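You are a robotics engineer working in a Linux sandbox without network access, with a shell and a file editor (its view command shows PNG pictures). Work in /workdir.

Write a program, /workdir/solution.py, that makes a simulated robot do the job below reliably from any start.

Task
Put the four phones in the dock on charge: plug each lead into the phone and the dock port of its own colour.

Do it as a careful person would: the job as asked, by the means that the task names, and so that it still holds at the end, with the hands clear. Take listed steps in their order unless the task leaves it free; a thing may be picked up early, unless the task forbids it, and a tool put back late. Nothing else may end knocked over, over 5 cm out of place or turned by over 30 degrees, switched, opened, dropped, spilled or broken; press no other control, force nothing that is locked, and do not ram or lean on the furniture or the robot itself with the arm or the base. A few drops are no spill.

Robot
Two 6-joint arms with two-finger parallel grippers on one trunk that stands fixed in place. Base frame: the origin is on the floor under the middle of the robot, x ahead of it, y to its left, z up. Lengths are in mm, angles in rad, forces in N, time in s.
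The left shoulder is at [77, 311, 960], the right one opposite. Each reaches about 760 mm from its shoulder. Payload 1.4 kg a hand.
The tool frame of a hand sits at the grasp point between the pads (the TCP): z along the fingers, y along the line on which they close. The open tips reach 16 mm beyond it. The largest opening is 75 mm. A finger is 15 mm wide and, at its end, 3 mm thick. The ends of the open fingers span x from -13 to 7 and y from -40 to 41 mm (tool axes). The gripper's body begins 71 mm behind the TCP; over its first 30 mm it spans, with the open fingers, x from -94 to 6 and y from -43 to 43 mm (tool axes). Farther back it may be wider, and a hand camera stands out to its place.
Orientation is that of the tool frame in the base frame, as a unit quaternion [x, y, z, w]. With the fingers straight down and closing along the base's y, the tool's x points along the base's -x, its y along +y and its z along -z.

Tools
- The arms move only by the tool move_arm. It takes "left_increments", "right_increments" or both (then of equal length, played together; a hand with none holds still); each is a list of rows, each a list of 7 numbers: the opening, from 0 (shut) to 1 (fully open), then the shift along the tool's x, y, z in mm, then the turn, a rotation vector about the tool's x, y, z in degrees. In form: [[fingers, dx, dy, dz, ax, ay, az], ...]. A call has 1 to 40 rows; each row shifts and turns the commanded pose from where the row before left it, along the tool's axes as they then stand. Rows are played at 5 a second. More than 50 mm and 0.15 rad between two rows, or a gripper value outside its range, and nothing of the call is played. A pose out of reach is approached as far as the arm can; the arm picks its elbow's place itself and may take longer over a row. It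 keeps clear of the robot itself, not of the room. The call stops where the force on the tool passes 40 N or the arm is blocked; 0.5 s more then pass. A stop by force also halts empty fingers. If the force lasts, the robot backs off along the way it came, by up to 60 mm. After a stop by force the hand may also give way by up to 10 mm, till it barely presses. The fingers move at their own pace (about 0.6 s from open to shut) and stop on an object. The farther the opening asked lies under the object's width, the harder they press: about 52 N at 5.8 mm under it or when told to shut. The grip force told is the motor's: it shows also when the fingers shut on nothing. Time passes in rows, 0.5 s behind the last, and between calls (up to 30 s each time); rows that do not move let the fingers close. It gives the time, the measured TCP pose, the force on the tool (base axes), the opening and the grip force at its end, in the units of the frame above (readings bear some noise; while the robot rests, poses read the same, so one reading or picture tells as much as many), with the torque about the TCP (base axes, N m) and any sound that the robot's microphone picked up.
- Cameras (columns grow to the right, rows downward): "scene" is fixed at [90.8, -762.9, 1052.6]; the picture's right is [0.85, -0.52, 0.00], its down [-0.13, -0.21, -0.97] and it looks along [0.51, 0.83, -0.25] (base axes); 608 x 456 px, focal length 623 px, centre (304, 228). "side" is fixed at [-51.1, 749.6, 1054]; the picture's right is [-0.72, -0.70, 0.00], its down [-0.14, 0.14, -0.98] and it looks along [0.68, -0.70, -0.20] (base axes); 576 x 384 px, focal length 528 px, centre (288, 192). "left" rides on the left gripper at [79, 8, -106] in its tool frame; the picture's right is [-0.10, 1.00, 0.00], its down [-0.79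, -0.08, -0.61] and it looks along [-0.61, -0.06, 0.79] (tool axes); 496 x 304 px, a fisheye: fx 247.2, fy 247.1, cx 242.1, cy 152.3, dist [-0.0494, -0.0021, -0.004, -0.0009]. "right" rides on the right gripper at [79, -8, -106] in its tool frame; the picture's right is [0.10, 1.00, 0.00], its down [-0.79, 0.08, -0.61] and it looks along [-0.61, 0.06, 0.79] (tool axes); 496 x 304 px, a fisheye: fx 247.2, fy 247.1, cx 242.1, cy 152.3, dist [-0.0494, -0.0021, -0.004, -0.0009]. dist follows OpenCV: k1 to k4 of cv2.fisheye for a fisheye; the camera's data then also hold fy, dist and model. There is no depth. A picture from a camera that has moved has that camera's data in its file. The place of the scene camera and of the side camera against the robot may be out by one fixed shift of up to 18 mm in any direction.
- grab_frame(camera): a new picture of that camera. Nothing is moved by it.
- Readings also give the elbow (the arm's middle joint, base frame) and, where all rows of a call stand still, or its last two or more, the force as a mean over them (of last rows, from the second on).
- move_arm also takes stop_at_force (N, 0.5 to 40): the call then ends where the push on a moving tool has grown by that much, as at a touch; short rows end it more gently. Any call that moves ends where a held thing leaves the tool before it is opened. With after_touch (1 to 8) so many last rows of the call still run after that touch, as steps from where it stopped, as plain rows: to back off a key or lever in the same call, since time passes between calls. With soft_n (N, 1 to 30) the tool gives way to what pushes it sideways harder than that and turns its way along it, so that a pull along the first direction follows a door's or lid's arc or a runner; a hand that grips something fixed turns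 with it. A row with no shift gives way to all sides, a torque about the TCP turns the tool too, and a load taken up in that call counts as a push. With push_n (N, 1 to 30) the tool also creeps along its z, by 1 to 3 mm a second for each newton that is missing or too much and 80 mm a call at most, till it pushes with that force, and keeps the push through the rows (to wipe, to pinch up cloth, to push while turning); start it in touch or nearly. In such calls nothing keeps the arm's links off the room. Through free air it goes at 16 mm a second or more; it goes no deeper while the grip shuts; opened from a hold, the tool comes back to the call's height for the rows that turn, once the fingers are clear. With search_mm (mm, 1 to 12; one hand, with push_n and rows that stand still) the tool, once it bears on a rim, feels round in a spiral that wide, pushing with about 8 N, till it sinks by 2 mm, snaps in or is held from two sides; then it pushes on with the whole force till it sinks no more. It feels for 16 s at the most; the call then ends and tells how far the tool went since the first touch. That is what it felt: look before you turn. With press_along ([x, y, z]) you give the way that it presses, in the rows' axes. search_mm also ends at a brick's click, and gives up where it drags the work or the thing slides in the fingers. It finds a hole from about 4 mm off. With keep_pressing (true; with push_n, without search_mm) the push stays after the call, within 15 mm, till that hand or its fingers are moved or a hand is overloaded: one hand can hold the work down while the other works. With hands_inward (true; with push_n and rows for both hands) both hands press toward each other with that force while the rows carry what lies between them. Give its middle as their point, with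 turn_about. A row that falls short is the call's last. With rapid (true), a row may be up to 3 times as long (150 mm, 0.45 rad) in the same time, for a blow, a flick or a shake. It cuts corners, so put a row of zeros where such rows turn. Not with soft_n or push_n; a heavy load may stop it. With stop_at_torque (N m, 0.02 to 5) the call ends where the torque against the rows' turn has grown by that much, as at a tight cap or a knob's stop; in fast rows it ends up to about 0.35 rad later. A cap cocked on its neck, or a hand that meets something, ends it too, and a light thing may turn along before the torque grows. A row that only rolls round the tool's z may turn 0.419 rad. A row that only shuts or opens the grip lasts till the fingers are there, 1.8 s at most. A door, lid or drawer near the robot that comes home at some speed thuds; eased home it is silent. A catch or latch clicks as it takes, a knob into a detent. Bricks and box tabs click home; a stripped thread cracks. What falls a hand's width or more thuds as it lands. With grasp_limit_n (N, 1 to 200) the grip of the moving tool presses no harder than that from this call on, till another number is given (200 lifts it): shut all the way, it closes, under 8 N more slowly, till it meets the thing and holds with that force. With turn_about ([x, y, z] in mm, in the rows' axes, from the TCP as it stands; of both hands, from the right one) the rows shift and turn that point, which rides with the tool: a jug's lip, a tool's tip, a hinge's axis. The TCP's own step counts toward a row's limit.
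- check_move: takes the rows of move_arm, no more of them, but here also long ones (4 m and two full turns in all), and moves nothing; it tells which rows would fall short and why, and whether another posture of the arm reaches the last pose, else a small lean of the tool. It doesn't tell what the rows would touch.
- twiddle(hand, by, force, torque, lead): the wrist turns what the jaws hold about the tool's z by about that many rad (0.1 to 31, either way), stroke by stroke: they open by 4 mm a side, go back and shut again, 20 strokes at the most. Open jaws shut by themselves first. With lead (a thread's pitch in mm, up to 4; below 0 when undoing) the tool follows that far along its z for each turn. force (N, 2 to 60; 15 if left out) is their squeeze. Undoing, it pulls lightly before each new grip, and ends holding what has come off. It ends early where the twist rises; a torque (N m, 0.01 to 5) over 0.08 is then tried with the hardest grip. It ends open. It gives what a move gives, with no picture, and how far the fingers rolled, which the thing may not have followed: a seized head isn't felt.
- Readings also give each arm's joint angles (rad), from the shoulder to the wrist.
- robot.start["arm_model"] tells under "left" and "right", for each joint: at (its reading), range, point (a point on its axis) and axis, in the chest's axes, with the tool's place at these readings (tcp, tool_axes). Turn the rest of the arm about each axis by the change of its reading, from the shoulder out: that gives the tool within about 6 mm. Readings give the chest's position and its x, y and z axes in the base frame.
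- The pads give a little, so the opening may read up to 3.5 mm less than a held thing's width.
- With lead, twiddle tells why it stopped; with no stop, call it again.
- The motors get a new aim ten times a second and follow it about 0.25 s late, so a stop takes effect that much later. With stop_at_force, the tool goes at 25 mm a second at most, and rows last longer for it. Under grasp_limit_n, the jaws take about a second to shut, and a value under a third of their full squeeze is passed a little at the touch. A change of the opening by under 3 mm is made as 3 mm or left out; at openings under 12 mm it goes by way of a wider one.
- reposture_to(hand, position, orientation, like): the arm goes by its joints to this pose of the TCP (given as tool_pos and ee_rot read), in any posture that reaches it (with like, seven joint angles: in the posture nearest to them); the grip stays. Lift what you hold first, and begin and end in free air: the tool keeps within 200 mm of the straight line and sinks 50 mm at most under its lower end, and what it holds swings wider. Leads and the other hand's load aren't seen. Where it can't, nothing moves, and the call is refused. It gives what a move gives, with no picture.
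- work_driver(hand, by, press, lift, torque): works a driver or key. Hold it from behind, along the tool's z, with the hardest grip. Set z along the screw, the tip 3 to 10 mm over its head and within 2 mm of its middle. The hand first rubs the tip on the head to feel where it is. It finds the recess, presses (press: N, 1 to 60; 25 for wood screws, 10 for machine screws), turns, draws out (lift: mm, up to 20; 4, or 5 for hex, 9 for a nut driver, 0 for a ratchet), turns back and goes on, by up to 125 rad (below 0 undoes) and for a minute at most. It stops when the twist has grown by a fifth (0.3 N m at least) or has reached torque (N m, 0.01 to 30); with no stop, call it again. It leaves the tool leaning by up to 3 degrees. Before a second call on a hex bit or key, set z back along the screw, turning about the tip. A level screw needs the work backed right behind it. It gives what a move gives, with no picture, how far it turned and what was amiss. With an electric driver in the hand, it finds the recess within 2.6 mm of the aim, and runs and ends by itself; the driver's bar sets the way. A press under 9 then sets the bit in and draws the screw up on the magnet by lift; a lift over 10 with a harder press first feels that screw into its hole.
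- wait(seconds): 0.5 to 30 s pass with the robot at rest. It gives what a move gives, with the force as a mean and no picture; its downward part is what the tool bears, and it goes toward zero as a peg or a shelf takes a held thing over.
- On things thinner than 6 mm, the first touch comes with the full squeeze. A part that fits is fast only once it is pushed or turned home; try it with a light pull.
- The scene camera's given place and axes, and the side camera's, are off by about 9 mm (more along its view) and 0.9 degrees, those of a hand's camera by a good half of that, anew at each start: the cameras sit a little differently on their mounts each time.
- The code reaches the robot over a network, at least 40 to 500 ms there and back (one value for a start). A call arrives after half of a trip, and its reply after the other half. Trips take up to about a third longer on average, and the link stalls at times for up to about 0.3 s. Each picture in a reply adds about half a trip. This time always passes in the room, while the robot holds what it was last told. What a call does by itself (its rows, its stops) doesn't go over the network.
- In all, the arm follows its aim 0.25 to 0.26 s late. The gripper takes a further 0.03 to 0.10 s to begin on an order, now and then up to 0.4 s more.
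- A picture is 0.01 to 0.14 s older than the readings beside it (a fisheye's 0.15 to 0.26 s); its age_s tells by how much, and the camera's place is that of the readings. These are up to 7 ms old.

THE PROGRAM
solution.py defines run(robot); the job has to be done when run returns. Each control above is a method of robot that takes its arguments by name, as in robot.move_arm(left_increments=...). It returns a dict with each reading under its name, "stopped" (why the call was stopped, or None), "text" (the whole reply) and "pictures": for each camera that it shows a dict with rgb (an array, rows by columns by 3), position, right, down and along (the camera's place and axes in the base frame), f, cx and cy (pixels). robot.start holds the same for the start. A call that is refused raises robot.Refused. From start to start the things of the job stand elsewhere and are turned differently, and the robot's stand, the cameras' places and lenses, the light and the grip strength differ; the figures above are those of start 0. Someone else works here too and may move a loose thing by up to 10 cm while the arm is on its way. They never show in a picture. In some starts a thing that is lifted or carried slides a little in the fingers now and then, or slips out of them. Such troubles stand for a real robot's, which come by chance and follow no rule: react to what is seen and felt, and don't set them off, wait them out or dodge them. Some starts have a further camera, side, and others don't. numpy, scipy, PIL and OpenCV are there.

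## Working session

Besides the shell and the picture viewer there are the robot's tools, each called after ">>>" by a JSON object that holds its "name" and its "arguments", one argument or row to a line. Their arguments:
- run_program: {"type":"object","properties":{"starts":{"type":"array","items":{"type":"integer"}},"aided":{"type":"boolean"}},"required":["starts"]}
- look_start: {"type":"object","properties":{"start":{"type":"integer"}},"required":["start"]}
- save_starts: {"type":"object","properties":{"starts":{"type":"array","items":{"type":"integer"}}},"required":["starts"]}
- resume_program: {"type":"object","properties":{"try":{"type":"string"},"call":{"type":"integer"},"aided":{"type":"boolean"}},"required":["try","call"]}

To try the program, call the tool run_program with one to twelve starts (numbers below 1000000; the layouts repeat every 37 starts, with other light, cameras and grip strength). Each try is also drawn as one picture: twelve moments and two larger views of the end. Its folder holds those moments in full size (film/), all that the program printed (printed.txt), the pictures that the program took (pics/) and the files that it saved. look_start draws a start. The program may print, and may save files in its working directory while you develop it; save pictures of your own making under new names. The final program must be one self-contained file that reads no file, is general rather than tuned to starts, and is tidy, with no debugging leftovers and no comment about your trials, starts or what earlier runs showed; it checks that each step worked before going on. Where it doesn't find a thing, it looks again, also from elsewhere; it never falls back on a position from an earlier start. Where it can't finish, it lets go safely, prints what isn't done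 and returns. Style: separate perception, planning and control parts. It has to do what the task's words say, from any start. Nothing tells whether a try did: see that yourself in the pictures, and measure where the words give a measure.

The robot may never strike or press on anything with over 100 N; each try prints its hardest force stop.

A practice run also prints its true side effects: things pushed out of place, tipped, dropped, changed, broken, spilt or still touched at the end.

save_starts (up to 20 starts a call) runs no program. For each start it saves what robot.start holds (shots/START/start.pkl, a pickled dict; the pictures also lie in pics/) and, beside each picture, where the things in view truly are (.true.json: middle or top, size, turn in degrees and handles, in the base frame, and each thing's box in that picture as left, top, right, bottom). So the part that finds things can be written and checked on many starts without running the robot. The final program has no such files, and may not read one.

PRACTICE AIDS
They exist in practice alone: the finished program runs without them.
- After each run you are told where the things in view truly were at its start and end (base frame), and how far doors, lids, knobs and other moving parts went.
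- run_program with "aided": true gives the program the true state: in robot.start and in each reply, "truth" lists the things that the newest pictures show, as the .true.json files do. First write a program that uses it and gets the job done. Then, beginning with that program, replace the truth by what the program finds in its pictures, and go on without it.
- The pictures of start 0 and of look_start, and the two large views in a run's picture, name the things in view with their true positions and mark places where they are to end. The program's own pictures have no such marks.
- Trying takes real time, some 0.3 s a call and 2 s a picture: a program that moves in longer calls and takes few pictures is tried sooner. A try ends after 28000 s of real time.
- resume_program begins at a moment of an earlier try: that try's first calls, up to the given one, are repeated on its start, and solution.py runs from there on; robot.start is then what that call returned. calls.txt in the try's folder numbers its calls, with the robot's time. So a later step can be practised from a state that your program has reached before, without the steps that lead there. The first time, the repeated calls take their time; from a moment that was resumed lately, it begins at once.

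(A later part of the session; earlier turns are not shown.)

```bash
cd /workdir; cat src/a_head.py src/b_perception.py
```

```text
"""Put the four phones in the dock on charge.

Each lead goes with its wide plug into the dock port of its colour and with its slim plug
into the phone of its colour. All fine work is guided by the hand cameras.

Lengths are in mm, forces in N and turns in degrees (joint angles in rad). Unless said
otherwise, poses are in the dock frame: its origin lies on the bench under the middle of the
dock's front, x points into the dock, y to the left and z up.
"""
import itertools
from collections import namedtuple

import cv2
import numpy as np
from scipy.ndimage import gaussian_filter1d, maximum_filter
from scipy.optimize import least_squares
from scipy.spatial.transform import Rotation

# ======================================================================================
# Shapes of the things and of the hand
# ======================================================================================

# The body of a plug and the length of its metal tip.
PlugShape = namedtuple("PlugShape", "name length width height tip")
WIDE = PlugShape("wide", 26.0, 16.0, 9.0, 9.0)
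SLIM = PlugShape("slim", 23.0, 13.0, 8.0, 7.0)
PLUG_ROUNDING = 1.0

COLOURS = ("yellow", "purple", "green", "orange")
BENCH_HEIGHT = 720.0
DOCK_DEPTH, DOCK_HALF_WIDTH, DOCK_TOP = 144.0, 185.0, 58.0
# Lowest and highest corners of the dock's body and of the phones on it.
DOCK_BOXES = [((0, -DOCK_HALF_WIDTH, 0), (DOCK_DEPTH, DOCK_HALF_WIDTH, 44)), ((0, -170, 0), (DOCK_DEPTH, 170, DOCK_TOP))]
RAILS_Y, RAIL_TOP = (164.0, 82.0, 0.0, -82.0, -164.0), 54.0
DOCK_PORTS_Y, DOCK_PORT_Z = (164.0, 82.0, -82.0, -164.0), 22.0
PHONE_PORTS_Y, PHONE_PORT_Z = (123.0, 41.0, -41.0, -123.0), 51.0

FULL_OPENING = 75.0
# The corner of the fingertips on the camera's side, in the tool frame. A "hand pose" has its
# origin there and the tool's axes.
TIP_CORNER = np.array([7.0, 0.0, 16.0])
# Sections of a finger in the hand frame: z, x of its far edge, thickness.
FINGER_SECTIONS = np.array([[0, -11, 3], [-16, -23, 6], [-36, -42, 17], [-56, -67, 29], [-74, -101, 38]], float)

X_AXIS, Y_AXIS, Z_AXIS = np.eye(3)


class Trouble(Exception):
    """A step did not work out."""


# ======================================================================================
# Geometry
# ======================================================================================

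def frame(rotation=None, origin=(0.0, 0.0, 0.0)):
    pose = np.eye(4)
    if rotation is not None:
        pose[:3, :3] = rotation
    pose[:3, 3] = origin
    return pose


def invert(pose):
    return frame(pose[:3, :3].T, -pose[:3, :3].T @ pose[:3, 3])


def carry(pose, points):
    return np.asarray(points, float) @ pose[:3, :3].T + pose[:3, 3]


def twist(vector):
    """The pose of a shift and a rotation vector."""
    return frame(cv2.Rodrigues(np.radians(np.asarray(vector[3:], float)))[0], vector[:3])


def untwist(pose):
    return np.r_[pose[:3, 3], Rotation.from_matrix(pose[:3, :3]).as_rotvec(degrees=True)]


def level(x, y, z, yaw=0.0):
    return twist([x, y, z, 0, 0, yaw])


def shifted(pose, by):
    return frame(pose[:3, :3], pose[:3, 3] + by)


def apart(pose, other):
    return float(np.linalg.norm(pose[:3, 3] - other[:3, 3]))


def heading(pose):
    """The yaw of a plug or of a hand, read from its y axis."""
    return float(np.degrees(np.arctan2(-pose[0, 1], pose[1, 1])))


def hand_pose(point, yaw, tilt):
    """Fingers down at a point, leaning back by tilt so that the camera looks along yaw."""
    return level(*point, yaw) @ twist([0, 0, 0, 0, 180 - tilt, 0])


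def unit(vectors):
    return vectors / (np.linalg.norm(vectors, axis=-1, keepdims=True) + 1e-9)


def rotation_of(columns):
    u, _, vt = np.linalg.svd(np.array(columns, float).T)
    return u @ vt


def port_pose(slot, shape):
    """The pose of a plug that is home in its port."""
    if shape is WIDE:
        return level(0, DOCK_PORTS_Y[slot], DOCK_PORT_Z)
    return level(0, PHONE_PORTS_Y[slot], PHONE_PORT_Z)


# ======================================================================================
# Perception
# ======================================================================================

# log(R/G) and log(B/G) of the four colours, then of grey, wood and other things around.
HUES = np.array([[0.2, -1.55], [0.42, 0.75], [-0.8, -0.5], [0.72, -1.1],
                 [0, 0], [0.14, -0.6], [-0.55, 0.12], [-0.45, 0.5], [0.8, -0.2], [-0.2, -0.5]])
DARK = -1

# Points on the edges of a model, with the way out of its paint, the way along the edge and the
# index of the paint's colour (or DARK).
Outline = namedtuple("Outline", "points outward along paint")
Fit = namedtuple("Fit", "values pose information inliers share")


def join(outlines):
    return Outline(*(np.concatenate(parts) for parts in zip(*outlines)))


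def select(outline, keep):
    return Outline(*(part[keep] for part in outline))


def edge(start, end, places, outward, paint):
    start, end = np.asarray(start, float), np.asarray(end, float)
    count = len(places)
    return Outline(start + np.outer(places, end - start), np.tile(outward, (count, 1)).astype(float),
                   np.tile(unit(end - start), (count, 1)), np.full(count, paint))


def rectangle(middle, half_u, half_v, counts, paint, hole=False):
    """The outline of a painted rectangle, or of a rectangular hole in paint."""
    sides = []
    for across, along, count in ((half_v, half_u, counts[0]), (half_u, half_v, counts[1])):
        places = np.linspace(0.14, 0.86, count) if count > 1 else [0.5]
        for side in (across, -across):
            sides.append(edge(middle + side - along, middle + side + along, places,
                              unit(-side if hole else side), paint))
    return join(sides)


def dock_outline(paints):
    """The coloured squares on the dock's front and the ports in them."""
    parts = []
    for y, paint in zip(DOCK_PORTS_Y, paints):
        port = np.array([0, y, DOCK_PORT_Z])
        parts.append(rectangle(port - 0.8 * Z_AXIS, 15 * Y_AXIS, 14.65 * Z_AXIS, (8, 8), paint))
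        parts.append(rectangle(port, 7.05 * Y_AXIS, 3.25 * Z_AXIS, (5, 1), paint, hole=True))
    return join(parts)


def phone_outline(slot, paint):
    """A phone's port and screen."""
    y = PHONE_PORTS_Y[slot]
    return join([rectangle(np.array([0, y, PHONE_PORT_Z]), 5.5 * Y_AXIS, 2.2 * Z_AXIS, (4, 2), paint, hole=True),
                 rectangle(np.array([69.8, y, DOCK_TOP]), 63.7 * X_AXIS, 30.5 * Y_AXIS, (14, 6), paint, hole=True)])


def fingertip_outline(opening):
    """The fingertips as the hand's own camera sees them, in the hand frame."""
    parts = []
    for side in (1, -1):
        corners = np.array([[0, 5.6, -16], [0, 2.75, 0], [0, 0, 0], [-11, 0, -0.2], [-23, 0, -13.6]])
        corners[:, 1] = side * (corners[:, 1] + opening / 2)
        places = (np.linspace(0.05, 0.88, 8), (0.35, 0.5, 0.65), np.linspace(0.25, 0.9, 4), np.linspace(0.15, 0.95, 6))
        outwards = (side * Y_AXIS, Z_AXIS, -side * Y_AXIS, -side * Y_AXIS)
        parts += [edge(a, b, p, o, DARK) for a, b, p, o in zip(corners, corners[1:], places, outwards)]
    return join(parts)


def plug_outline(shape, paint, eye):
    """The silhouette of a plug's body from eye, less what its cord hides.

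    The plug frame has its origin where the metal tip leaves the body, and x along the tip.
    """
    half = np.array([shape.length, shape.width, shape.height]) / 2 - PLUG_ROUNDING
    middle = np.array([-shape.length / 2, 0, 0])
    parts = []
    for axis, count in enumerate((7, 9, 4)):
        along = np.eye(3)[axis]
        for signs in itertools.product((1, -1), repeat=2):
            corner = np.insert(np.array(signs, float), axis, 0.0)
            centre = middle + corner * half
            normal = unit(np.cross(along, eye - centre))
            normal *= np.sign(normal @ corner)
            if np.all(normal * corner >= 0):
                rim, reach = centre + PLUG_ROUNDING * normal, along * (half[axis] - 0.8)
                parts.append(edge(rim - reach, rim + reach, np.linspace(0, 1, count), normal, paint))
    outline = join(parts)
    cord = np.outer(-shape.length - np.arange(0, 22, 2.0), X_AXIS) - eye
    sights = unit(outline.points - eye)
    misses = np.linalg.norm(np.cross(sights[:, None], cord[None]), axis=2)
    return select(outline, (misses > np.interp(np.arange(11), (0, 5), (4.2, 3.3))).all(axis=1))


class Picture:
    """A picture of a hand camera, with its lens and a map of how like each colour it is."""

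    def __init__(self, data):
        self.rgb = data["rgb"].astype(np.float32)
        self.focal = np.array([data["f"], data.get("fy", data["f"])])
        self.centre = np.array([data["cx"], data["cy"]])
        self.lens = np.r_[np.array(data["dist"])[::-1], 1.0]
        self.read_pose = frame(rotation_of([data["right"], data["down"], data["along"]]), data["position"])
        smooth = cv2.GaussianBlur(self.rgb, (0, 0), 0.7) + 3
        self.hue = np.log(smooth[..., [0, 2]] / smooth[..., 1:2])
        distance = ((self.hue[:, :, None] - HUES.astype(np.float32)) ** 2).sum(axis=-1) / (2 * 0.22 ** 2)
        weight = np.exp(distance.min(axis=-1, keepdims=True) - distance)
        self.brightness = smooth.max(axis=-1)
        lit = (cv2.GaussianBlur(self.brightness, (0, 0), 1.5) > 12).astype(np.float32)
        self.visible = cv2.erode(lit, np.ones((7, 7), np.uint8), borderValue=0)
        self.likeness = (weight / weight.sum(axis=-1, keepdims=True))[..., :4] * lit[..., None]

    def project(self, points):
        radius = np.hypot(points[..., 0], points[..., 1]) + 1e-9
        angle = np.arctan2(radius, points[..., 2])
        bent = np.where(angle < 1.45, angle * np.polyval(self.lens, angle ** 2), 9.0)
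        return points[..., :2] * (bent / radius)[..., None] * self.focal + self.centre

    @staticmethod
    def sample(image, pixels):
        flat = pixels.reshape(-1, 2).astype(np.float32)
        grid = np.vstack([flat, np.zeros((-len(flat) % 512, 2), np.float32)]).reshape(-1, 512, 2)
        values = cv2.remap(image, grid, None, cv2.INTER_LINEAR).reshape(-1, *image.shape[2:])
        return values[:len(flat)].reshape(pixels.shape[:-1] + image.shape[2:])

    def hide_fingers(self, hand_in_camera, opening):
        """Take what the fingers cover out of the visible part."""
        for side in (1, -1):
            rings = [[[x, side * (opening / 2 + y), z] for x, y in ((0, 0), (0, thick), (far, 0), (far / 2, thick))]
                     for z, far, thick in FINGER_SECTIONS]
            for low, high in zip(rings, rings[1:]):
                hull = cv2.convexHull(np.rint(self.project(carry(hand_in_camera, low + high))).astype(np.int32))
                cv2.fillConvexPoly(self.visible, hull, 0.0)
                cv2.polylines(self.visible, [hull], True, 0.0, 3)


def find_edges(picture, pose, outline, reach, masked):
    """Search across each point of an outline for its edge, up to reach pixels either way.

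    Returns the places found, the directions of search and which of them can be trusted.
    """
    pixels = picture.project(carry(pose, outline.points))
    along = unit(picture.project(carry(pose, outline.points + outline.along)) - pixels)
    across = np.c_[along[:, 1], -along[:, 0]]
    scale = ((picture.project(carry(pose, outline.points + outline.outward)) - pixels) * across).sum(axis=1)
    across *= np.sign(scale)[:, None]
    steps = np.arange(-reach - 3, reach + 3.01, 0.5)
    line = pixels[:, None] + steps[:, None] * across[:, None]
    rgb = sum(picture.sample(picture.rgb, line + 0.8 * k * along[:, None]) for k in (-1, 0, 1)) / 3
    change = 2 * gaussian_filter1d(rgb, 1.2, axis=1, order=1)
    contrast = np.linalg.norm(change - 0.6 * change.mean(axis=2, keepdims=True), axis=2)
    inner, outer = slice(2, -10), slice(10, -2)
    if outline.paint[0] == DARK:
        light = rgb.max(axis=2)
        fitting = 1.0 * (light[:, outer] > 1.4 * light[:, inner]) * (light[:, inner] < 110)
    else:
        likeness = np.take_along_axis(picture.sample(picture.likeness, line), outline.paint[:, None, None], 2)[..., 0]
        colour = np.linalg.norm(rgb - rgb.mean(axis=2, keepdims=True), axis=2) * likeness
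        fitting = np.where((likeness[:, inner] > 0.3) & (colour[:, outer] < 0.6 * colour[:, inner]), 1.0, 0.25 * (reach <= 2))
    fitting *= (contrast[:, 6:-6] >= contrast[:, 5:-7]) & (contrast[:, 6:-6] > contrast[:, 7:-5])
    score = fitting * contrast[:, 6:-6] * np.exp(-0.5 * (steps[6:-6] / (0.8 * reach)) ** 2)
    rows, best = np.arange(len(pixels)), score.argmax(axis=1) + 6
    before, peak, after = contrast[rows, best - 1], contrast[rows, best], contrast[rows, best + 1]
    offset = steps[best] + 0.25 * np.clip((before - after) / np.minimum(before - 2 * peak + after, -1e-6), -2, 2)
    seen = np.abs(scale) > 0.25
    if masked:
        seen &= picture.sample(picture.visible, pixels) > 0.99
    return pixels + offset[:, None] * across, across, seen & (score.max(axis=1) > 1.2), seen


def fit_outline(picture, outline, place, spread, start=None, reaches=(3, 2, 1.5), masked=True):
    """Fit a model's edges to a picture.

    place(values) is the model's pose in the camera, and the values are expected to be zero
    within spread. outline is an Outline, or a function of the camera's place in the model.
    """
    spread = np.asarray(spread, float)
    values = np.zeros(len(spread)) if start is None else np.array(start, float)
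    for reach in reaches:
        pose = place(values)
        edges = outline(invert(pose)[:3, 3]) if callable(outline) else outline
        found, across, good, seen = find_edges(picture, pose, edges, reach, masked)
        points, found, across = edges.points[good], found[good], across[good]
        noise = max(0.4, reach / 4)

        def misfit(trial):
            return ((picture.project(carry(place(trial), points)) - found) * across).sum(axis=1) / noise

        for _ in range(4):
            error = misfit(values)
            slopes = np.stack([(misfit(values + 0.01 * step) - error) / 0.01 for step in np.eye(len(values))], axis=1)
            weighted = slopes.T / (1 + error ** 2)
            information = weighted @ slopes / 2
            values -= np.linalg.solve(information + np.diag(spread ** -2), weighted @ error / 2 + values / spread ** 2)
    inliers = int((np.abs(misfit(values)) * noise < 0.7).sum())
    return Fit(values, place(values), information, inliers, inliers / max(1, seen.sum()))


def find_camera_mount(pictures, given_mount):
    """Where the camera truly sits on the hand, from pictures of the wide open fingers."""
    outline = fingertip_outline(FULL_OPENING)
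    lateral = np.arange(-15, 15.1, 1.5)
    shifts = np.array(list(itertools.product(lateral, lateral, np.arange(-27, 27.1, 3))))
    to_camera = invert(given_mount)
    rim = carry(to_camera, outline.points)[None] - shifts[:, None]
    outward = 1.3 * outline.outward @ to_camera[:3, :3].T
    lens = pictures[0]
    inside, outside = lens.project(rim - outward), lens.project(rim + outward)
    score = 0
    for picture in pictures:
        light = np.log(picture.brightness + 10)
        score = score + np.clip(picture.sample(light, outside) - picture.sample(light, inside), -0.3, 0.7).sum(axis=1)
    start = np.r_[shifts[score.argmax()], 0, 0, 0]
    fits = [fit_outline(picture, outline, lambda v: invert(given_mount @ twist(v)), [8, 8, 15, 0.4, 0.4, 0.4],
                        start, masked=False) for picture in pictures]
    best = max(fit.share for fit in fits)
    good = [fit.values for fit in fits if fit.share > 0.8 * best]
    return given_mount @ twist(np.median(good, axis=0)) if best > 0.8 else None


def dock_marks():
    """Points that show the colour of a slot (positive weight) or must not: x, y, z, slot, weight."""
    marks = []
    for slot, (port_y, phone_y) in enumerate(zip(DOCK_PORTS_Y, PHONE_PORTS_Y)):
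        marks += [(0, port_y + y, DOCK_PORT_Z + z, slot, 1.0) for y in (-10, 10) for z in (-9, 8)]
        marks += [(0, port_y + y, DOCK_PORT_Z + z, slot, -0.7) for y, z in ((-24, 0), (24, 0), (0, -23))]
        marks += [(0, phone_y + y, PHONE_PORT_Z + 1, slot, 1.0) for y in (-26, -14, 14, 26)]
        marks += [(x, phone_y + y, DOCK_TOP - 1, slot, 0.7) for x in (20, 55, 90, 125) for y in (-33.5, 33.5)]
        marks += [(x, phone_y + y, DOCK_TOP, slot, -0.7) for x in (22, 110) for y in (-16, 16)]
    return np.array(marks, float)


def score_dock_poses(picture, poses, blur):
    """For each pose of the dock in the camera, how well each slot shows each colour."""
    marks = dock_marks()
    points = np.einsum("kij,nj->kni", poses[:, :3, :3], marks[:, :3]) + poses[:, None, :3, 3]
    shown = picture.sample(cv2.GaussianBlur(picture.likeness, (0, 0), blur), picture.project(points))
    return (shown * marks[:, 4, None].astype(np.float32)).reshape(len(poses), 4, -1, 4).sum(axis=2)


def search_dock(picture, camera):
    """Search the bench for the dock. Returns its pose in camera's frame of reference and the
    colours of its slots from left to right, or None."""
    orders = np.array(list(itertools.permutations(range(4))))
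    to_camera = invert(camera)
    best, spans = np.array([470.0, 0.0, BENCH_HEIGHT, 0.0]), ((220, 7), (330, 7), (0, 1), (24, 6))
    for blur in (3.0, 1.5, 0.8):
        grid = best + np.array(list(itertools.product(*(np.arange(-s, s + 0.1, step) for s, step in spans))))
        turns = Rotation.from_rotvec(np.outer(grid[:, 3], Z_AXIS), degrees=True).as_matrix()
        poses = np.tile(np.eye(4), (len(grid), 1, 1))
        poses[:, :3, :3], poses[:, :3, 3] = turns, grid[:, :3]
        shown = np.concatenate([score_dock_poses(picture, to_camera @ part, blur)
                                for part in np.array_split(poses, 1 + len(poses) // 4000)])
        totals = shown[:, np.arange(4), orders].sum(axis=2)
        index, order = np.unravel_index(totals.argmax(), totals.shape)
        best, spans = grid[index], ((18, 3), (18, 3), (18, 6), (6, 1.5))
    if totals.max() < 14 or np.sort(shown[index, np.arange(4), orders[order]])[1] < 1.5:
        return None
    return level(*best), tuple(orders[order])


def fit_dock(picture, hand, mount, paints, doubt):
    """Fit the dock's edges; the values are the correction of the expected hand pose, whose
    covariance is doubt."""
    outline = join([dock_outline(paints)] + [phone_outline(slot, paint) for slot, paint in enumerate(paints)])
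    spread = 2 * np.sqrt(np.diag(doubt)) + 0.3

    def place(values):
        return invert(hand @ twist(values) @ mount)

    fit = fit_outline(picture, outline, place, spread)
    start, scatter = np.zeros(6), np.linalg.cholesky(doubt + 1e-4 * np.eye(6))
    if fit.share < 0.75:
        random = np.random.default_rng(0)
        for size, blur in ((1.3, 3.0), (0.5, 1.5), (0.2, 0.8)):
            trials = start + size * random.normal(size=(1500, 6)) @ scatter.T
            shown = score_dock_poses(picture, np.array([place(trial) for trial in trials]), blur)
            start = trials[shown[:, np.arange(4), paints].sum(axis=1).argmax()]
        fit = max(fit, fit_outline(picture, outline, place, spread, start, (5, 3, 2, 1.5)), key=lambda f: f.inliers)
    return fit


def fit_plug(picture, camera, shape, paint, pose, spread, reaches=(3, 2, 1.5), masked=True):
    """Fit a plug's silhouette near an expected pose. Returns the fit and the pose found."""
    centre = frame(origin=(-shape.length / 2, 0, 0))
    fit = fit_outline(picture, lambda eye: plug_outline(shape, paint, eye),
                      lambda v: invert(camera) @ pose @ centre @ twist(v) @ invert(centre),
                      spread, reaches=reaches, masked=masked)
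    return fit, camera @ fit.pose


class BenchMap:
    """A picture's colours laid out on the bench at the height of a lying plug, 1 mm a cell.

    What the fingers or the given boxes hide is left out.
    """

    def __init__(self, picture, camera, boxes, middle, radius):
        self.corner = np.asarray(middle[:2], float) - radius
        x, y = np.meshgrid(*(self.corner[:, None] + np.arange(2 * radius + 1)))
        cells, eye = np.dstack([x, y, np.full_like(x, 4.5)]), camera[:3, 3]
        pixels = picture.project(carry(invert(camera), cells))
        seen = (picture.sample(picture.visible, pixels) > 0.99) & (np.hypot(x - eye[0], y - eye[1]) < 2.2 * eye[2])
        for low, high in boxes:
            crossings = (np.array([np.subtract(low, 2), np.add(high, 2)])[:, None, None] - eye) / (cells - eye + 1e-9)
            seen &= crossings.min(axis=0).max(axis=-1) > np.minimum(1, crossings.max(axis=0).min(axis=-1))
        self.seen = seen.astype(np.float32)
        self.likeness = picture.sample(picture.likeness, pixels) * self.seen[..., None]

    def at(self, points):
        return Picture.sample(self.likeness, np.asarray(points)[..., :2] - self.corner)

    def shows(self, points):
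        return Picture.sample(self.seen, np.asarray(points)[..., :2] - self.corner).min() > 0.99

    def plug_candidates(self, paint, count):
        """The most plug-like places of a colour: the body's middle and its yaw."""
        x, y = np.meshgrid(*[np.arange(-24, 25.0)] * 2)
        yaws = np.arange(-180, 180, 7.5)
        image = np.ascontiguousarray(self.likeness[..., paint])
        scores = []
        for yaw in np.radians(yaws):
            along, across = x * np.cos(yaw) + y * np.sin(yaw), np.abs(y * np.cos(yaw) - x * np.sin(yaw))
            body = (np.abs(along) < 11) & (across < 5.5)
            neck = (along < -14) & (along > -22) & (across < 2)
            flank = (np.abs(along) < 12) & (across > 11) & (across < 15)
            ahead = (along > 17) & (along < 22) & (across < 7)
            kernel = sum(weight * part / part.sum() for weight, part in ((1, body), (0.3, neck), (-0.7, flank), (-0.5, ahead)))
            scores.append(cv2.filter2D(image, -1, kernel.astype(np.float32), borderType=cv2.BORDER_CONSTANT))
        score = np.max(scores, axis=0)
        peaks = np.argwhere((score == maximum_filter(score, 17)) & (score > 0.55))
        peaks = sorted(peaks, key=lambda peak: -score[tuple(peak)])[:count]
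        return [(self.corner + (column, row), yaws[np.argmax([s[row, column] for s in scores])]) for row, column in peaks]

    def follow_cord(self, paint, plug, shape):
        """Poses along the cord from a plug's rear, 5 mm apart, each with x towards the plug."""
        bends = np.array([0, -5, 5, -10, 10, -18, 18, -28, 28])
        point, yaw, sites = carry(plug, [-shape.length - 8, 0, 0])[:2], heading(plug), []
        for _ in range(26):
            ways = -np.c_[np.cos(np.radians(yaw + bends)), np.sin(np.radians(yaw + bends))]
            shown = np.sqrt(self.at(point + ways[:, None] * np.arange(3, 16, 2)[:, None])[..., paint]).mean(axis=1)
            best = np.argmax(shown - 0.002 * np.abs(bends))
            point, yaw = point + 5 * ways[best], yaw + bends[best]
            sites.append(level(*point, 0, yaw))
        return sites

    def cord_near(self, paint, site):
        """The pose of the cord next to an expected one, or None."""
        trials = [site @ level(0, y, 0, yaw) for y in np.arange(-16, 16.1, 1) for yaw in np.arange(-30, 31, 5)]
        strips = np.array([[[x, y, 0] for x in range(-12, 13, 2)] for y in (0, -1, 1, -6, 6)])
        scores = [self.at(carry(trial, strips))[..., paint].mean(axis=1) @ (0.4, 0.3, 0.3, -0.5, -0.5) for trial in trials]
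        return trials[np.argmax(scores)] if max(scores) > 0.25 else None


# A plug seen lying on the bench, with the map that it was found on.
Lying = namedtuple("Lying", "shape pose quality bench")


def find_plugs(picture, camera, bench, paint):
    """The plugs of one lead that a picture shows lying on the bench, by shape."""
    found = []
    for index, (place, yaw) in enumerate(bench.plug_candidates(paint, 4)):
        for shape in (WIDE, SLIM):
            pose = level(*place, shape.height / 2, yaw) @ level(shape.length / 2, 0, 0)
            fit, pose = fit_plug(picture, camera, shape, paint, pose, [8, 8, 1.5, 2, 2, 15], (5, 3, 2, 1.5))
            rim = carry(pose, [[x, y, 0] for x in (-shape.length - 8, 2) for y in (-7, 7)])
            neck = bench.at(carry(pose, [[-shape.length - 4, 0, 0]]))[0, paint]
            if fit.share > 0.5 and fit.inliers >= 10 and bench.shows(rim) and neck > 0.3:
                found.append(Lying(shape, pose, fit.share - abs(fit.values[2]) / 20, bench))
    readings = [(plug,) for plug in found] + [
        pair for pair in itertools.combinations(found, 2)
        if pair[0].shape is not pair[1].shape and apart(pair[0].pose, pair[1].pose) > 12]
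    best = max(readings, key=lambda plugs: sum(plug.quality - 0.45 for plug in plugs), default=())
    return {plug.shape: plug for plug in best}


def find_held_plug(picture, mount, shape, paint, held):
    """The pose of a plug between the pads (in the hand frame), or None if it does not show.

    It was taken as held, but may have slid or tipped since. That shows in its lower rear edge
    and its upper front edge, provided that its own colour is not behind it.
    """
    eye = carry(invert(held), mount[:3, 3])
    middle = frame(origin=(-shape.length / 2, 0, 0))
    across = unit(np.cross(eye - middle[:3, 3], Y_AXIS))
    rear = [[-shape.length + 0.3, side * (shape.width / 2 - y), 0.3 - shape.height / 2] for side in (1, -1) for y in (1.2, 2.0)]
    front = [[-0.3, y, shape.height / 2 - 0.3] for y in np.linspace(-0.3, 0.3, 4) * shape.width]
    slides, pitches = np.meshgrid(np.arange(-7, 7.1, 0.2), np.arange(-20, 26.1, 0.5))
    poses = [held @ middle @ twist([*slide * across, 0, pitch, 0]) @ invert(middle)
             for slide, pitch in zip(slides.ravel(), pitches.ravel())]
    edges = picture.project(np.array([carry(invert(mount) @ pose, rear + front) for pose in poses])).reshape(-1, 2, 4, 2)
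    outward = unit((edges - edges[:, ::-1]).mean(axis=2, keepdims=True))
    tint = picture.hue @ unit(HUES[paint]).astype(np.float32)
    steps = sum(picture.sample(tint, edges - far * outward) - picture.sample(tint, edges + far * outward) for far in (1, 2))
    steps = steps.mean(axis=2) / 2
    score = np.sqrt(np.maximum(steps, 0)).sum(axis=1) - 0.002 * (slides.ravel() ** 2 + (pitches.ravel() / 4) ** 2)
    best = score.argmax()
    if steps[best].min() < 0.1:
        return None
    ends = [[-shape.length, 0, 0], [0, 0, 0]]
    return poses[best] if np.abs(carry(poses[best], ends) - carry(held, ends)).max() > 0.9 else held


def find_seated_plug(picture, camera, shape, paint, port):
    """How far a plug stands out of its port, or None if it is not in the port."""
    fits = [fit_plug(picture, camera, shape, paint, port @ level(-out, 0, 0), [4, 0.4, 0.3, 0.4, 1, 0.7])
            for out in (0, shape.tip / 2, shape.tip)]
    fit, pose = max(fits, key=lambda entry: entry[0].inliers)
    return port[0, 3] - pose[0, 3] if fit.share > 0.45 and fit.inliers >= 10 else None
```

```bash
cd /workdir; cat src/c_model.py src/d_planning.py
```

```text
# ======================================================================================
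# Model of an arm
# ======================================================================================

class Chain:
    """An arm's kinematics as its motors read them: joint angles to hand pose in the base frame."""

    JOINTS = [0, 1, 3, 4, 5, 6]
    STIFFNESS = np.array([280.0, 300.0, 300.0, 15.0, 11.0, 10.0]) * 1000  # N mm / rad

    def __init__(self, start, side):
        model = start["arm_model"][side]
        chest = np.array(start["chest position"])
        self.rest = np.array(model["at"])[self.JOINTS]
        self.limits = np.array(model["range"])[self.JOINTS]
        self.points = np.array(model["point"])[self.JOINTS] + chest
        self.axes = unit(np.array(model["axis"])[self.JOINTS])
        self.hand = frame(rotation_of(model["tool_axes"]), model["tcp"] + chest) @ frame(origin=TIP_CORNER)

    def forward(self, angles):
        """The hand pose and its Jacobian."""
        pose, points, axes = np.eye(4), [], []
        for point, axis, angle in zip(self.points, self.axes, angles - self.rest):
            points.append(carry(pose, point))
            axes.append(pose[:3, :3] @ axis)
            turn = cv2.Rodrigues(axis * angle)[0]
            pose = pose @ frame(turn, point - turn @ point)
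        pose = pose @ self.hand
        return pose, np.c_[np.cross(axes, pose[:3, 3] - points), axes].T

    def inverse(self, target, angles):
        """The joint angles for a hand pose, found from angles near them, and by how much they miss it."""
        lever = np.repeat([1.0, 200.0], 3)
        for _ in range(30):
            pose, jacobian = self.forward(angles)
            turn = cv2.Rodrigues(target[:3, :3] @ pose[:3, :3].T)[0].ravel()
            miss = np.r_[target[:3, 3] - pose[:3, 3], turn] * lever
            if np.linalg.norm(miss) < 0.003:
                break
            jacobian *= lever[:, None]
            step = np.linalg.solve(jacobian.T @ jacobian + 4 * np.eye(6), jacobian.T @ miss)
            angles = np.clip(angles + step * min(1.0, 0.4 / np.abs(step).max()), *self.limits.T)
        return angles, np.linalg.norm(miss)


class Calibration:
    """Where the hand truly is against the dock, given the joint readings: a Kalman filter.

    Its state is the dock's place and yaw in the base frame, the offsets of the joints, the
    offset of the hand, and a passing offset of the hand that fades as the arm moves on.
    """

    DOCK, JOINTS, HAND, PASSING = slice(0, 4), slice(4, 10), slice(10, 16), slice(16, 22)
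    PASSING_SPREAD = np.repeat([1.5, 0.6], 3)

    def __init__(self, chain, dock):
        self.chain = chain
        self.state = np.r_[dock[:3, 3], heading(dock), np.zeros(18)]
        spread = np.r_[30, 30, 10, 8, 1.5, 1.5, 1.5, 4, 4, 4, 3, 3, 3, 1, 1, 1, self.PASSING_SPREAD]
        self.covariance = np.diag(spread ** 2.0)

    @property
    def dock(self):
        return level(*self.state[self.DOCK])

    def hand(self, angles, state=None):
        state = self.state if state is None else state
        arm = self.chain.forward(angles + np.radians(state[self.JOINTS]))[0]
        return invert(level(*state[self.DOCK])) @ arm @ twist(state[self.HAND] + state[self.PASSING])

    def angles(self, hand, near):
        """The readings at which the hand has this pose, and by how much they miss it."""
        offsets = np.radians(self.state[self.JOINTS])
        target = self.dock @ hand @ invert(twist(self.state[self.HAND] + self.state[self.PASSING]))
        angles, miss = self.chain.inverse(target, near + offsets)
        return angles - offsets, miss

    def slopes(self, angles):
        back = invert(self.hand(angles))
        return np.stack([untwist(back @ self.hand(angles, self.state + 0.01 * step)) / 0.01
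                         for step in np.eye(len(self.state))], axis=1)

    def doubt(self, angles):
        """The covariance of the hand's pose, in its own axes."""
        slopes = self.slopes(angles)
        return slopes @ self.covariance @ slopes.T

    def travel(self, distance):
        fading = np.ones(len(self.state))
        fading[self.PASSING] = np.exp(-distance / 200)
        self.state *= fading
        self.covariance *= np.outer(fading, fading)
        self.covariance[self.PASSING, self.PASSING] += np.diag((1 - fading[self.PASSING] ** 2) * self.PASSING_SPREAD ** 2)

    def loosen(self, play):
        """Allow for the hand to have given way by about this much, unseen by the motors."""
        self.covariance[self.PASSING, self.PASSING] += np.diag(np.repeat([play, play / 3], 3) ** 2)

    def absorb(self, angles, hand, information):
        """Take in a measured pose of the hand, with the information in it (in the hand's axes)."""
        before = self.state.copy()
        for _ in range(2):
            slopes = self.slopes(angles)
            surprise = untwist(invert(self.hand(angles)) @ hand) + slopes @ (self.state - before)
            shared = self.covariance @ slopes.T
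            gain = shared @ np.linalg.solve(np.eye(6) + information @ slopes @ shared, information)
            self.state = before + gain @ surprise
        self.covariance -= gain @ shared.T
        self.covariance = (self.covariance + self.covariance.T) / 2


# ======================================================================================
# Planning
# ======================================================================================

TRAVEL_HEIGHT = 105.0
HOVER_HEIGHT = 28.0
DRAG_HEIGHT = 22.0
CORD_OPENING = 18.0
# The fingers must lean back far enough to clear the dock's front when the plug is home.
GRIP_TILTS = {WIDE: (30, 26, 23), SLIM: (30, 24, 18, 12)}

# A way to take a lying plug: the hand's pose on the bench and its opening.
Grip = namedtuple("Grip", "plug hand opening tilt")


def at_height(pose, height):
    return shifted(pose, (0, 0, height - pose[2, 3]))


def route(start, end):
    """Hand poses that lead up, across and down from one pose to another."""
    if np.linalg.norm(start[:2, 3] - end[:2, 3]) < 30:
        return [end]
    return [at_height(pose, TRAVEL_HEIGHT) for pose in (start, end) if pose[2, 3] < TRAVEL_HEIGHT - 5] + [end]


def plug_box(port, shape):
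    """The room that a plugged plug and its cord's neck take."""
    half = np.array([0, shape.width, shape.height]) / 2
    return port[:3, 3] - half - (shape.length + 10) * X_AXIS, port[:3, 3] + half


def hand_hull(opening):
    """Points on the outside of the fingers and of the camera, in the hand frame."""
    points = [(72, 0, -122) + 26 * unit(np.array(way, float)) for way in itertools.product((-1, 0, 1), repeat=3)]
    for depth in np.arange(0, 75, 3.0):
        far, thick = (np.interp(depth, -FINGER_SECTIONS[:, 0], FINGER_SECTIONS[:, k]) for k in (1, 2))
        points += [(share * far, side * (opening / 2 + out * thick), -depth) for side in (1, -1)
                   for share, out in ((0, 0), (0, 0.5), (0, 1), (0.25, 1), (0.5, 1), (0.75, 0.5), (1, 0), (0.5, 0))]
    return np.array(points)


def clearance(points, boxes):
    """The least distance of points from boxes and from the room under them."""
    gaps = [np.maximum(0, np.maximum(np.r_[low[:2], -np.inf] - points, points - high)) for low, high in boxes]
    return float(np.linalg.norm(gaps, axis=-1).min())


def crowding(bench, paint, site, width, opening):
    """How much other cord lies where the fingers come down and close on a thing of this width."""
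    zone = np.array([[x, side * y, 0] for x in range(-3, 13, 2) for y in np.arange(width / 2, opening / 2 + 4) for side in (1, -1)])
    shown = bench.at(carry(site, zone))
    shown[np.abs(zone[:, 1]) < width / 2 + 5, paint] = 0
    return float(shown.sum(axis=1).mean())


def grip_site(pose, shape):
    """Where the fingertips' corner takes a plug: low, just ahead of its rear."""
    return level(*carry(pose, [4 - shape.length, 0, -shape.height / 2]), heading(pose))


def hand_at(site, tilt):
    return hand_pose(site[:3, 3], heading(site), tilt)


def holding(shape, tilt):
    """The pose of a plug in a hand that took it as planned."""
    return invert(hand_at(grip_site(np.eye(4), shape), tilt))


def before_port(port, shape, gap, rise=0.0):
    """The pose of a plug whose tip is this far from its port."""
    return shifted(port, (-shape.tip - gap, 0, rise))


def plan_grip(arm, plug, paint, port, boxes, fussy):
    """A grip on a lying plug that clears the boxes and serves to plug it in, or None."""
    site = at_height(grip_site(plug.pose, plug.shape), 0)
    for tilt in GRIP_TILTS[plug.shape]:
        hand = hand_at(site, tilt)
        for opening in plug.shape.width + np.array([14.0, 9.0]):
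            if clearance(carry(hand, hand_hull(opening)), boxes) < 2.5:
                continue
            if fussy and crowding(plug.bench, paint, site, plug.shape.width, opening) > 0.03:
                continue
            at_port = before_port(port, plug.shape, 5) @ invert(holding(plug.shape, tilt))
            if arm.can_reach(*route(arm.hand, hand), *route(hand, at_port)):
                return Grip(plug, hand, opening, tilt)
            break
    return None


def survey_poses(sign, port_y, tethered):
    """Hand poses from which to look for a lead, the likeliest first."""
    front = [(-20, port_y + sign * 30, 140, -15), (-20, sign * 240, 140, -15), (-70, port_y - sign * 40, 170, -15)]
    side = [(35, sign * 280, 150, 0), (110, sign * 235, 150, 10), (110, sign * 340, 150, 10), (0, sign * 400, 170, -10),
            (190, sign * 190, 150, 20), (190, sign * 300, 170, 20), (110, sign * 440, 170, 10)]
    return [hand_pose((x, y, z), 0, tilt) for x, y, z, tilt in (front + side if tethered else side[:3] + front[:2] + side[3:])]


def drag_way(pose, goal, sign):
    """Poses of a plug, low over the bench, from where it lay around the dock's corner to a goal."""
    way = [at_height(pose, DRAG_HEIGHT)]
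    lane = sign * (DOCK_HALF_WIDTH + 65)
    x, y = pose[:2, 3]
    if x > -5:
        y = sign * max(sign * y, sign * lane)
        way += [level(min(x, max(x - 30, DOCK_DEPTH + 40)), y, DRAG_HEIGHT), level(goal[0, 3], lane, DRAG_HEIGHT)]
    return way + [at_height(goal, DRAG_HEIGHT)]


def hold_poses(arm, port_y):
    """Hand poses that press a rail of the dock down without being in the other hand's way."""
    poses = []
    for y in sorted((y for y in RAILS_Y if arm.sign * (y - port_y) > 120), key=lambda y: abs(abs(y - port_y) - 170)):
        towards = np.array([70, y]) - arm.shoulder[:2]
        yaw = np.degrees(np.arctan2(towards[1], towards[0]))
        poses += [hand_pose((x, y, RAIL_TOP), turn, tilt) for x, turn, tilt in ((70, 0, 10), (70, yaw, 22), (50, yaw, 35))]
    return poses
```

```bash
cd /workdir; cat src/e_control.py src/f_job.py
```

```text
# ======================================================================================
# Control
# ======================================================================================

HOLD_FORCE = 26.0
PUSH_FORCES = (4, 9, 14, 18, 22, 26, 30)
AIM_OFFSETS = ((0, 0.4), (0, 2.0), (0, -1.4), (1.5, 0.4), (-1.5, 0.4))


class Arm:
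    """One arm with its gripper and camera, moved by true hand poses in the dock frame."""

    def __init__(self, robot, side):
        self.robot, self.side = robot, side
        self.sign = 1 if side == "left" else -1
        self.chain = Chain(robot.start, side)
        self.calibration = Calibration(self.chain, level(0, 0, BENCH_HEIGHT))
        self.paints = self.sighting = None
        self.opening = FULL_OPENING
        self.note(robot.start)
        self.command = self.read
        self.mount = self.given_mount = invert(self.read) @ Picture(robot.start["pictures"][side]).read_pose

    def note(self, reply):
        tool = frame(Rotation.from_quat(reply[self.side + "_ee_rot"]).as_matrix(), reply[self.side + "_tool_pos"])
        self.read = tool @ frame(origin=TIP_CORNER)
        self.angles = self.chain.inverse(self.read, np.array(reply[self.side + "_joint angles"])[Chain.JOINTS])[0]
        self.width = reply[self.side + "_gripper_width"]
        self.force = np.array(reply[self.side + "_force"])

    @property
    def hand(self):
        return self.calibration.hand(self.angles)

    @property
    def shoulder(self):
        return carry(invert(self.calibration.dock), self.chain.points[0])

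    @property
    def camera(self):
        return self.hand @ self.mount

    def reading_for(self, hand):
        return self.chain.forward(self.calibration.angles(hand, self.angles)[0])[0]

    def rows_through(self, readings, speed=None):
        """Rows that ease from pose to pose; without a speed, one long row for each."""
        rows, to_tool, angles = [], frame(origin=-TIP_CORNER), self.angles
        for start, end in zip([self.command] + readings, readings):
            move = untwist(invert(start @ to_tool) @ end @ to_tool)
            before, angles = angles, self.chain.inverse(end, angles)[0]
            length = max(np.linalg.norm(move[:3]), 6 * np.linalg.norm(move[3:]), 300 * np.abs(angles - before).max())
            count = 1 + int(8 * length / speed) if speed else 1
            shift = move[:3]
            for share in np.diff(-np.cos(np.linspace(0, np.pi, count + 1)) / 2):
                rows.append([self.opening / FULL_OPENING, *(share * shift).tolist(), *(share * move[3:]).tolist()])
                shift = shift @ twist([0, 0, 0, *share * move[3:]])[:3, :3]
        return rows

    def play(self, readings, speed=60, rest=2):
        """Send the arm through poses as its motors read them, then let it come to rest."""
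        rows = self.rows_through(readings, speed) + [[self.opening / FULL_OPENING] + [0.0] * 6] * rest
        for first in range(0, len(rows), 40):
            before = self.read
            reply = self.robot.move_arm(**{self.side + "_increments": rows[first:first + 40]})
            self.note(reply)
            moved = untwist(invert(before) @ self.read)
            self.calibration.travel(np.linalg.norm(moved[:3]) + 3 * np.linalg.norm(moved[3:]))
            if reply["stopped"] or "out of reach" in reply["text"]:
                self.command = self.read
                raise Trouble(f"the {self.side} arm was held up")
        if readings:
            self.command = readings[-1]

    def move(self, *hands, speed=100):
        self.play([self.reading_for(hand) for hand in hands], speed, rest=4)

    def fly(self, hand):
        self.move(*route(self.hand, hand), speed=230)

    def spans(self, hand):
        """Whether the joints get to a pose with the elbow still bent."""
        angles, miss = self.calibration.angles(hand, self.angles)
        return miss < 0.5 and angles[2] > 0.3

    def can_reach(self, *hands):
        """Whether the arm gets through these poses without meeting the robot itself."""
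        if not all(self.spans(hand) for hand in hands):
            return False
        rows = self.rows_through([self.reading_for(hand) for hand in hands])
        return "fall short" not in self.robot.check_move(**{self.side + "_increments": rows})["text"]

    def fly_near(self, hand):
        """Go to a high pose, or as near to it as the arm gets with ease."""
        easy = self.shoulder + (330, -self.sign * 40, 0)
        for share in np.arange(0, 1, 0.08):
            nearer = shifted(hand, share * (easy - hand[:3, 3]) * (1, 1, 0))
            if self.spans(shifted(nearer, (20, 0, 0))) and self.can_reach(*route(self.hand, nearer)):
                return self.fly(nearer)
        raise Trouble(f"the {self.side} arm has no way to go")

    def press(self, hand, more, point=(0, 0, 0), gain=1.0):
        """Add to the force at a point of the hand, and steer towards a pose.

        The joints are springs, so each one's aim is moved on by its share of the load.
        """
        force = self.calibration.dock[:3, :3] @ more
        load = self.chain.forward(self.angles)[1].T @ np.r_[force, np.cross(self.read[:3, :3] @ point, force)]
        aim = self.chain.inverse(self.command, self.angles)[0] + load / Chain.STIFFNESS
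        aim += gain * (self.calibration.angles(hand, self.angles)[0] - self.angles)
        self.play([self.chain.forward(aim)[0]])

    def set_opening(self, opening):
        self.opening = opening
        self.play([], rest=3)

    def settle(self, hand, point=(0, 0, 0), tolerance=(1.0, 1.0, 1.0), tries=5):
        """Work off the joints' lag until a point of the hand is where this pose puts it."""
        for _ in range(tries):
            miss = carry(hand, point) - carry(self.hand, point)
            if np.all(np.abs(miss) < tolerance) and np.linalg.norm(untwist(invert(hand) @ self.hand)[3:]) < 1.2:
                return True
            self.play([self.reading_for(hand) @ invert(self.read) @ self.command], rest=1)
        return False

    def snap(self):
        return Picture(self.robot.grab_frame(camera=self.side)["pictures"][self.side])

    def look(self, play=0.5):
        """Take a picture; if it shows the dock, learn from it where the hand is."""
        self.calibration.loosen(play)
        picture = self.snap()
        picture.hide_fingers(invert(self.mount), self.width)
        self.sighting = None
        if self.paints:
            hand = self.hand
            fit = fit_dock(picture, hand, self.mount, self.paints, self.calibration.doubt(self.angles))
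            if fit.share > 0.65 and fit.inliers > 40:
                self.calibration.absorb(self.angles, hand @ twist(fit.values), fit.information)
                self.sighting = fit
        return picture


def locate_dock(arm):
    """Find the dock and where the camera sits on the hand, and calibrate the arm on both."""
    arm.opening = FULL_OPENING
    pictures = []
    for x, y, z, yaw, tilt in ((330, 90, 200, 0, 15), (330, -20, 220, 0, 20), (380, 120, 200, -10, 25), (300, 200, 240, -15, 10)):
        arm.calibration, arm.paints = Calibration(arm.chain, level(0, 0, BENCH_HEIGHT)), None
        arm.fly_near(hand_pose((x, arm.sign * y, z), arm.sign * yaw, tilt))
        found = search_dock(arm.look(), arm.read @ arm.mount)
        if found is None:
            continue
        arm.calibration = Calibration(arm.chain, found[0])
        mount = None
        while mount is None and len(pictures) < 6:
            arm.fly_near(hand_pose((20 - 15 * len(pictures), arm.sign * (300 + 20 * len(pictures)), 130), 0, 0))
            pictures.append(arm.snap())
            mount = find_camera_mount(pictures, arm.given_mount)
        if mount is None:
            break
        arm.mount, arm.paints = mount, found[1]
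        sightings = 0
        for x, y, z, yaw, tilt in ((-30, 100, 150, 0, 5), (-20, 30, 130, 0, 15), (-10, 60, 105, 20, 25), (-15, 190, 105, -25, 10)):
            arm.fly_near(hand_pose((x, arm.sign * y, z), arm.sign * yaw, tilt))
            arm.look()
            sightings += arm.sighting is not None
        if sightings >= 3 and arm.sighting:
            return
        pictures = pictures[-1:]
    raise Trouble(f"the {arm.side} camera did not find the dock")


def park(arm):
    arm.fly_near(hand_pose((20, arm.sign * 300, 150), 0, 5))


def touch_bench(arm, hand):
    """Lower the fingertips from a little above this pose till they stand on the bench."""
    above = shifted(hand, 6 * Z_AXIS)
    arm.move(above, speed=60)
    arm.settle(above)
    lag = invert(arm.read) @ arm.command
    for height in np.arange(2.0, -15, -2.0):
        before = arm.hand[2, 3]
        arm.play([arm.reading_for(shifted(hand, height * Z_AXIS)) @ lag], rest=1)
        if arm.hand[2, 3] - height > 2.6 and before - arm.hand[2, 3] < 1.2:
            return
    raise Trouble("the fingers did not meet the bench")


def pick_up(arm, grip, paint):
    """Take a lying plug from just above it. Returns its pose in the hand."""
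    shape, pose, hand = grip.plug.shape, grip.plug.pose, grip.hand
    for _ in range(3):
        touch_bench(arm, hand)
        picture = arm.look()
        pose = at_height(pose, arm.hand[2, 3] + shape.height / 2)
        fit, pose = fit_plug(picture, arm.camera, shape, paint, pose, [4, 4, 0.3, 1, 1, 4], (5, 3, 2, 1.5))
        if fit.share < 0.45:
            raise Trouble("the plug is not between the fingers")
        hand = hand_at(at_height(grip_site(pose, shape), 0), grip.tilt)
        miss = carry(invert(grip_site(pose, shape)), arm.hand[:3, 3])
        if abs(miss[0]) < 2 and abs(miss[1]) < 3:
            break
        arm.move(at_height(arm.hand, 6), speed=60)
    flat = invert(arm.hand) @ level(*arm.hand[:3, 3], heading(arm.hand))
    arm.set_opening(0)
    if abs(arm.width - (shape.width - 1.2)) > 1.8:
        raise Trouble(f"the grip closed to {arm.width:.1f} mm on the {shape.name} plug")
    return flat @ level(shape.length - 4 - miss[0], 0, shape.height / 2)


def watch_held_plug(arm, shape, paint, held, free=False, play=0.5):
    """Look at the dock and at the plug in the hand. Returns the picture and the plug's pose there."""
    if arm.width < shape.width - 4:
        raise Trouble("the plug slipped out of the fingers")
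    picture = arm.look(play)
    held = find_held_plug(picture, arm.mount, shape, paint, held, free)
    if held is None:
        raise Trouble("the plug does not show between the fingers")
    return picture, held


def hold_dock(arm, port_y):
    """Press the dock down with shut fingers, so that it stays put while a plug is pushed in."""
    hand = next((pose for pose in hold_poses(arm, port_y) if arm.can_reach(*route(arm.hand, pose))), None)
    if hand is None:
        raise Trouble("the other hand cannot reach the dock to hold it")
    arm.opening = 0
    above = shifted(hand, 16 * Z_AXIS)
    arm.fly(above)
    arm.look()
    arm.settle(above, tolerance=(3, 1, 3))
    arm.play([arm.reading_for(hand) @ invert(arm.read) @ arm.command], speed=40)
    for _ in range(2):
        arm.press(arm.hand, -HOLD_FORCE / 2 * Z_AXIS, gain=0)
    if arm.force[2] < HOLD_FORCE / 3:
        raise Trouble("the holding hand does not bear on the dock")
    return above


def line_up(arm, shape, paint, held, aim):
    """Bring the tip of the held plug just before a place on the dock's front."""
    for _ in range(6):
        tip = carry(held, shape.tip * X_AXIS)
        goal = before_port(aim, shape, 2.0) @ invert(held)
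        arm.settle(goal, tip, (1.0, 0.4, 0.4), tries=3)
        held = watch_held_plug(arm, shape, paint, held)[1]
        miss = untwist(invert(aim) @ arm.hand @ held @ level(shape.tip + 2.0, 0, 0))
        if arm.sighting is None:
            raise Trouble("the dock is not where it was")
        if np.all(np.abs(miss) < (1.5, 0.6, 0.7, 1.5, 1.5, 1.5)):
            break
    return held


def push_in(arm, shape, paint, held, aim):
    """Push a lined-up plug in with growing force, then take the force off. Returns how deep it went."""
    def tip_in_port():
        return carry(invert(aim) @ arm.hand @ held, shape.tip * X_AXIS)

    unloaded, start, force = arm.command, tip_in_port()[0], 0.0
    for wanted in PUSH_FORCES:
        tip = tip_in_port()
        place = tip if tip[0] > 1.5 else (max(tip[0], -0.5), 0, 0)
        arm.press(aim @ level(*place) @ level(-shape.tip, 0, 0) @ invert(held), (wanted - force) * X_AXIS,
                  carry(held, shape.tip * X_AXIS))
        force = wanted
        seen = watch_held_plug(arm, shape, paint, held, play=1.5)[1]
        depth = carry(invert(aim) @ arm.hand @ seen, shape.tip * X_AXIS)[0]
        if arm.sighting is None or (force >= 13 and depth < 1.5) or (force >= 22 and depth > shape.tip - 1.5):
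            break
    arm.play([shifted(unloaded, arm.calibration.dock[:3, :3] @ X_AXIS * (min(depth, shape.tip) - start))], speed=40)
    return depth


def insert(arm, shape, paint, held, port):
    """Plug the held plug in, trying again a little aside where it meets the rim."""
    for y, z in AIM_OFFSETS:
        aim = shifted(port, (0, y, z))
        held = line_up(arm, shape, paint, held, aim)
        if push_in(arm, shape, paint, held, aim) > shape.tip - 2.0:
            return
        arm.move(before_port(aim, shape, 4.0) @ invert(held), speed=40)
        held = watch_held_plug(arm, shape, paint, held, free=True, play=2.0)[1]
    raise Trouble("the plug would not go in")


# ======================================================================================
# The job
# ======================================================================================

class Job:
    """Each arm plugs in the leads on its side while the other holds the dock."""

    def __init__(self, robot):
        self.left, self.right = Arm(robot, "left"), Arm(robot, "right")
        self.plugged = set()

    def arms_for(self, slot):
        return (self.left, self.right) if DOCK_PORTS_Y[slot] > 0 else (self.right, self.left)

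    def boxes(self):
        return DOCK_BOXES + [plug_box(port_pose(slot, shape), shape) for slot, shape in self.plugged]

    def get_ready(self):
        self.right.fly_near(hand_pose((330, -400, 230), 0, 10))
        for arm in (self.left, self.right):
            locate_dock(arm)
            park(arm)

    def look_for_lead(self, arm, slot, known, middle, radius):
        """Bring what is known of a lead's lying plugs up to date from a new picture."""
        picture = arm.look()
        bench = BenchMap(picture, arm.camera, self.boxes(), middle, radius)
        seen = find_plugs(picture, arm.camera, bench, arm.paints[slot])
        for shape, plug in list(known.items()):
            if any(apart(plug.pose, other.pose) < 12 for other in seen.values()) or apart(plug.pose, frame(origin=middle)) < 1:
                del known[shape]
        known.update(seen)

    def best_grip(self, arm, slot, known, fussy):
        for shape in (WIDE, SLIM):
            if shape in known and (slot, shape) not in self.plugged:
                grip = plan_grip(arm, known[shape], arm.paints[slot], port_pose(slot, shape), self.boxes(), fussy)
                if grip:
                    return grip
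        return None

    def approach_plug(self, arm, slot, fussy):
        """Find a loose plug of a lead and hover over it. Returns the grip, or None, and the plugs seen."""
        loose = {shape for shape in (WIDE, SLIM) if (slot, shape) not in self.plugged}
        known = {}
        for pose in survey_poses(arm.sign, DOCK_PORTS_Y[slot], len(loose) == 1):
            arm.opening = FULL_OPENING
            arm.fly_near(pose)
            self.look_for_lead(arm, slot, known, arm.camera[:3, 3] + 100 * X_AXIS, 220)
            for _ in range(4):
                grip = self.best_grip(arm, slot, known, fussy)
                if grip is None:
                    break
                if apart(arm.hand, shifted(grip.hand, HOVER_HEIGHT * Z_AXIS)) < 12 and arm.opening < grip.opening + 1:
                    return grip, known
                arm.opening = grip.opening
                arm.fly(shifted(grip.hand, HOVER_HEIGHT * Z_AXIS))
                self.look_for_lead(arm, slot, known, grip.plug.pose[:3, 3], 70)
            if loose <= set(known):
                break
        return None, known

    def bring_to_port(self, arm, slot, shape, held):
        """Drag the held plug before its port. Returns its pose in the hand and the port's."""
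        paint, port = arm.paints[slot], port_pose(slot, shape)
        for gap in (14, 9, 5):
            over = before_port(port, shape, gap, HOVER_HEIGHT)
            way = [pose @ invert(held) for pose in drag_way(arm.hand @ held, over, arm.sign) + [over]]
            if arm.can_reach(*way):
                break
        else:
            raise Trouble("there is no way to the port")
        arm.move(*way)
        picture, held = watch_held_plug(arm, shape, paint, held, free=True)
        if arm.sighting is None:
            raise Trouble("the dock is not where it was")
        if shape is SLIM:
            moved = find_phone(picture, arm.camera, slot, paint)
            port = port if moved is None else shifted(port, moved)
        arm.move(before_port(port, shape, 5) @ invert(held), speed=60)
        return held, port

    def plug_in(self, slot, shape, held):
        arm, helper = self.arms_for(slot)
        held, port = self.bring_to_port(arm, slot, shape, held)
        above = hold_dock(helper, port[1, 3])
        insert(arm, shape, arm.paints[slot], held, port)
        arm.set_opening(shape.width + 12)
        helper.move(above, speed=60)
        park(helper)
        arm.move(at_height(arm.hand, port[2, 3] + HOVER_HEIGHT), speed=60)
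        out = find_seated_plug(arm.look(2.0), arm.camera, shape, arm.paints[slot], port)
        self.plugged.add((slot, shape))

    def connect(self, slot):
        arm, _ = self.arms_for(slot)
        for attempt in range(2):
            grip, known = self.approach_plug(arm, slot, True)
            if grip is None:
                raise Trouble("no grip")
            self.plug_in(slot, grip.plug.shape, pick_up(arm, grip, arm.paints[slot]))


def run(robot):
    job = Job(robot)
    job.get_ready()
    for slot in (1, 0, 2, 3):
        job.connect(slot)
```

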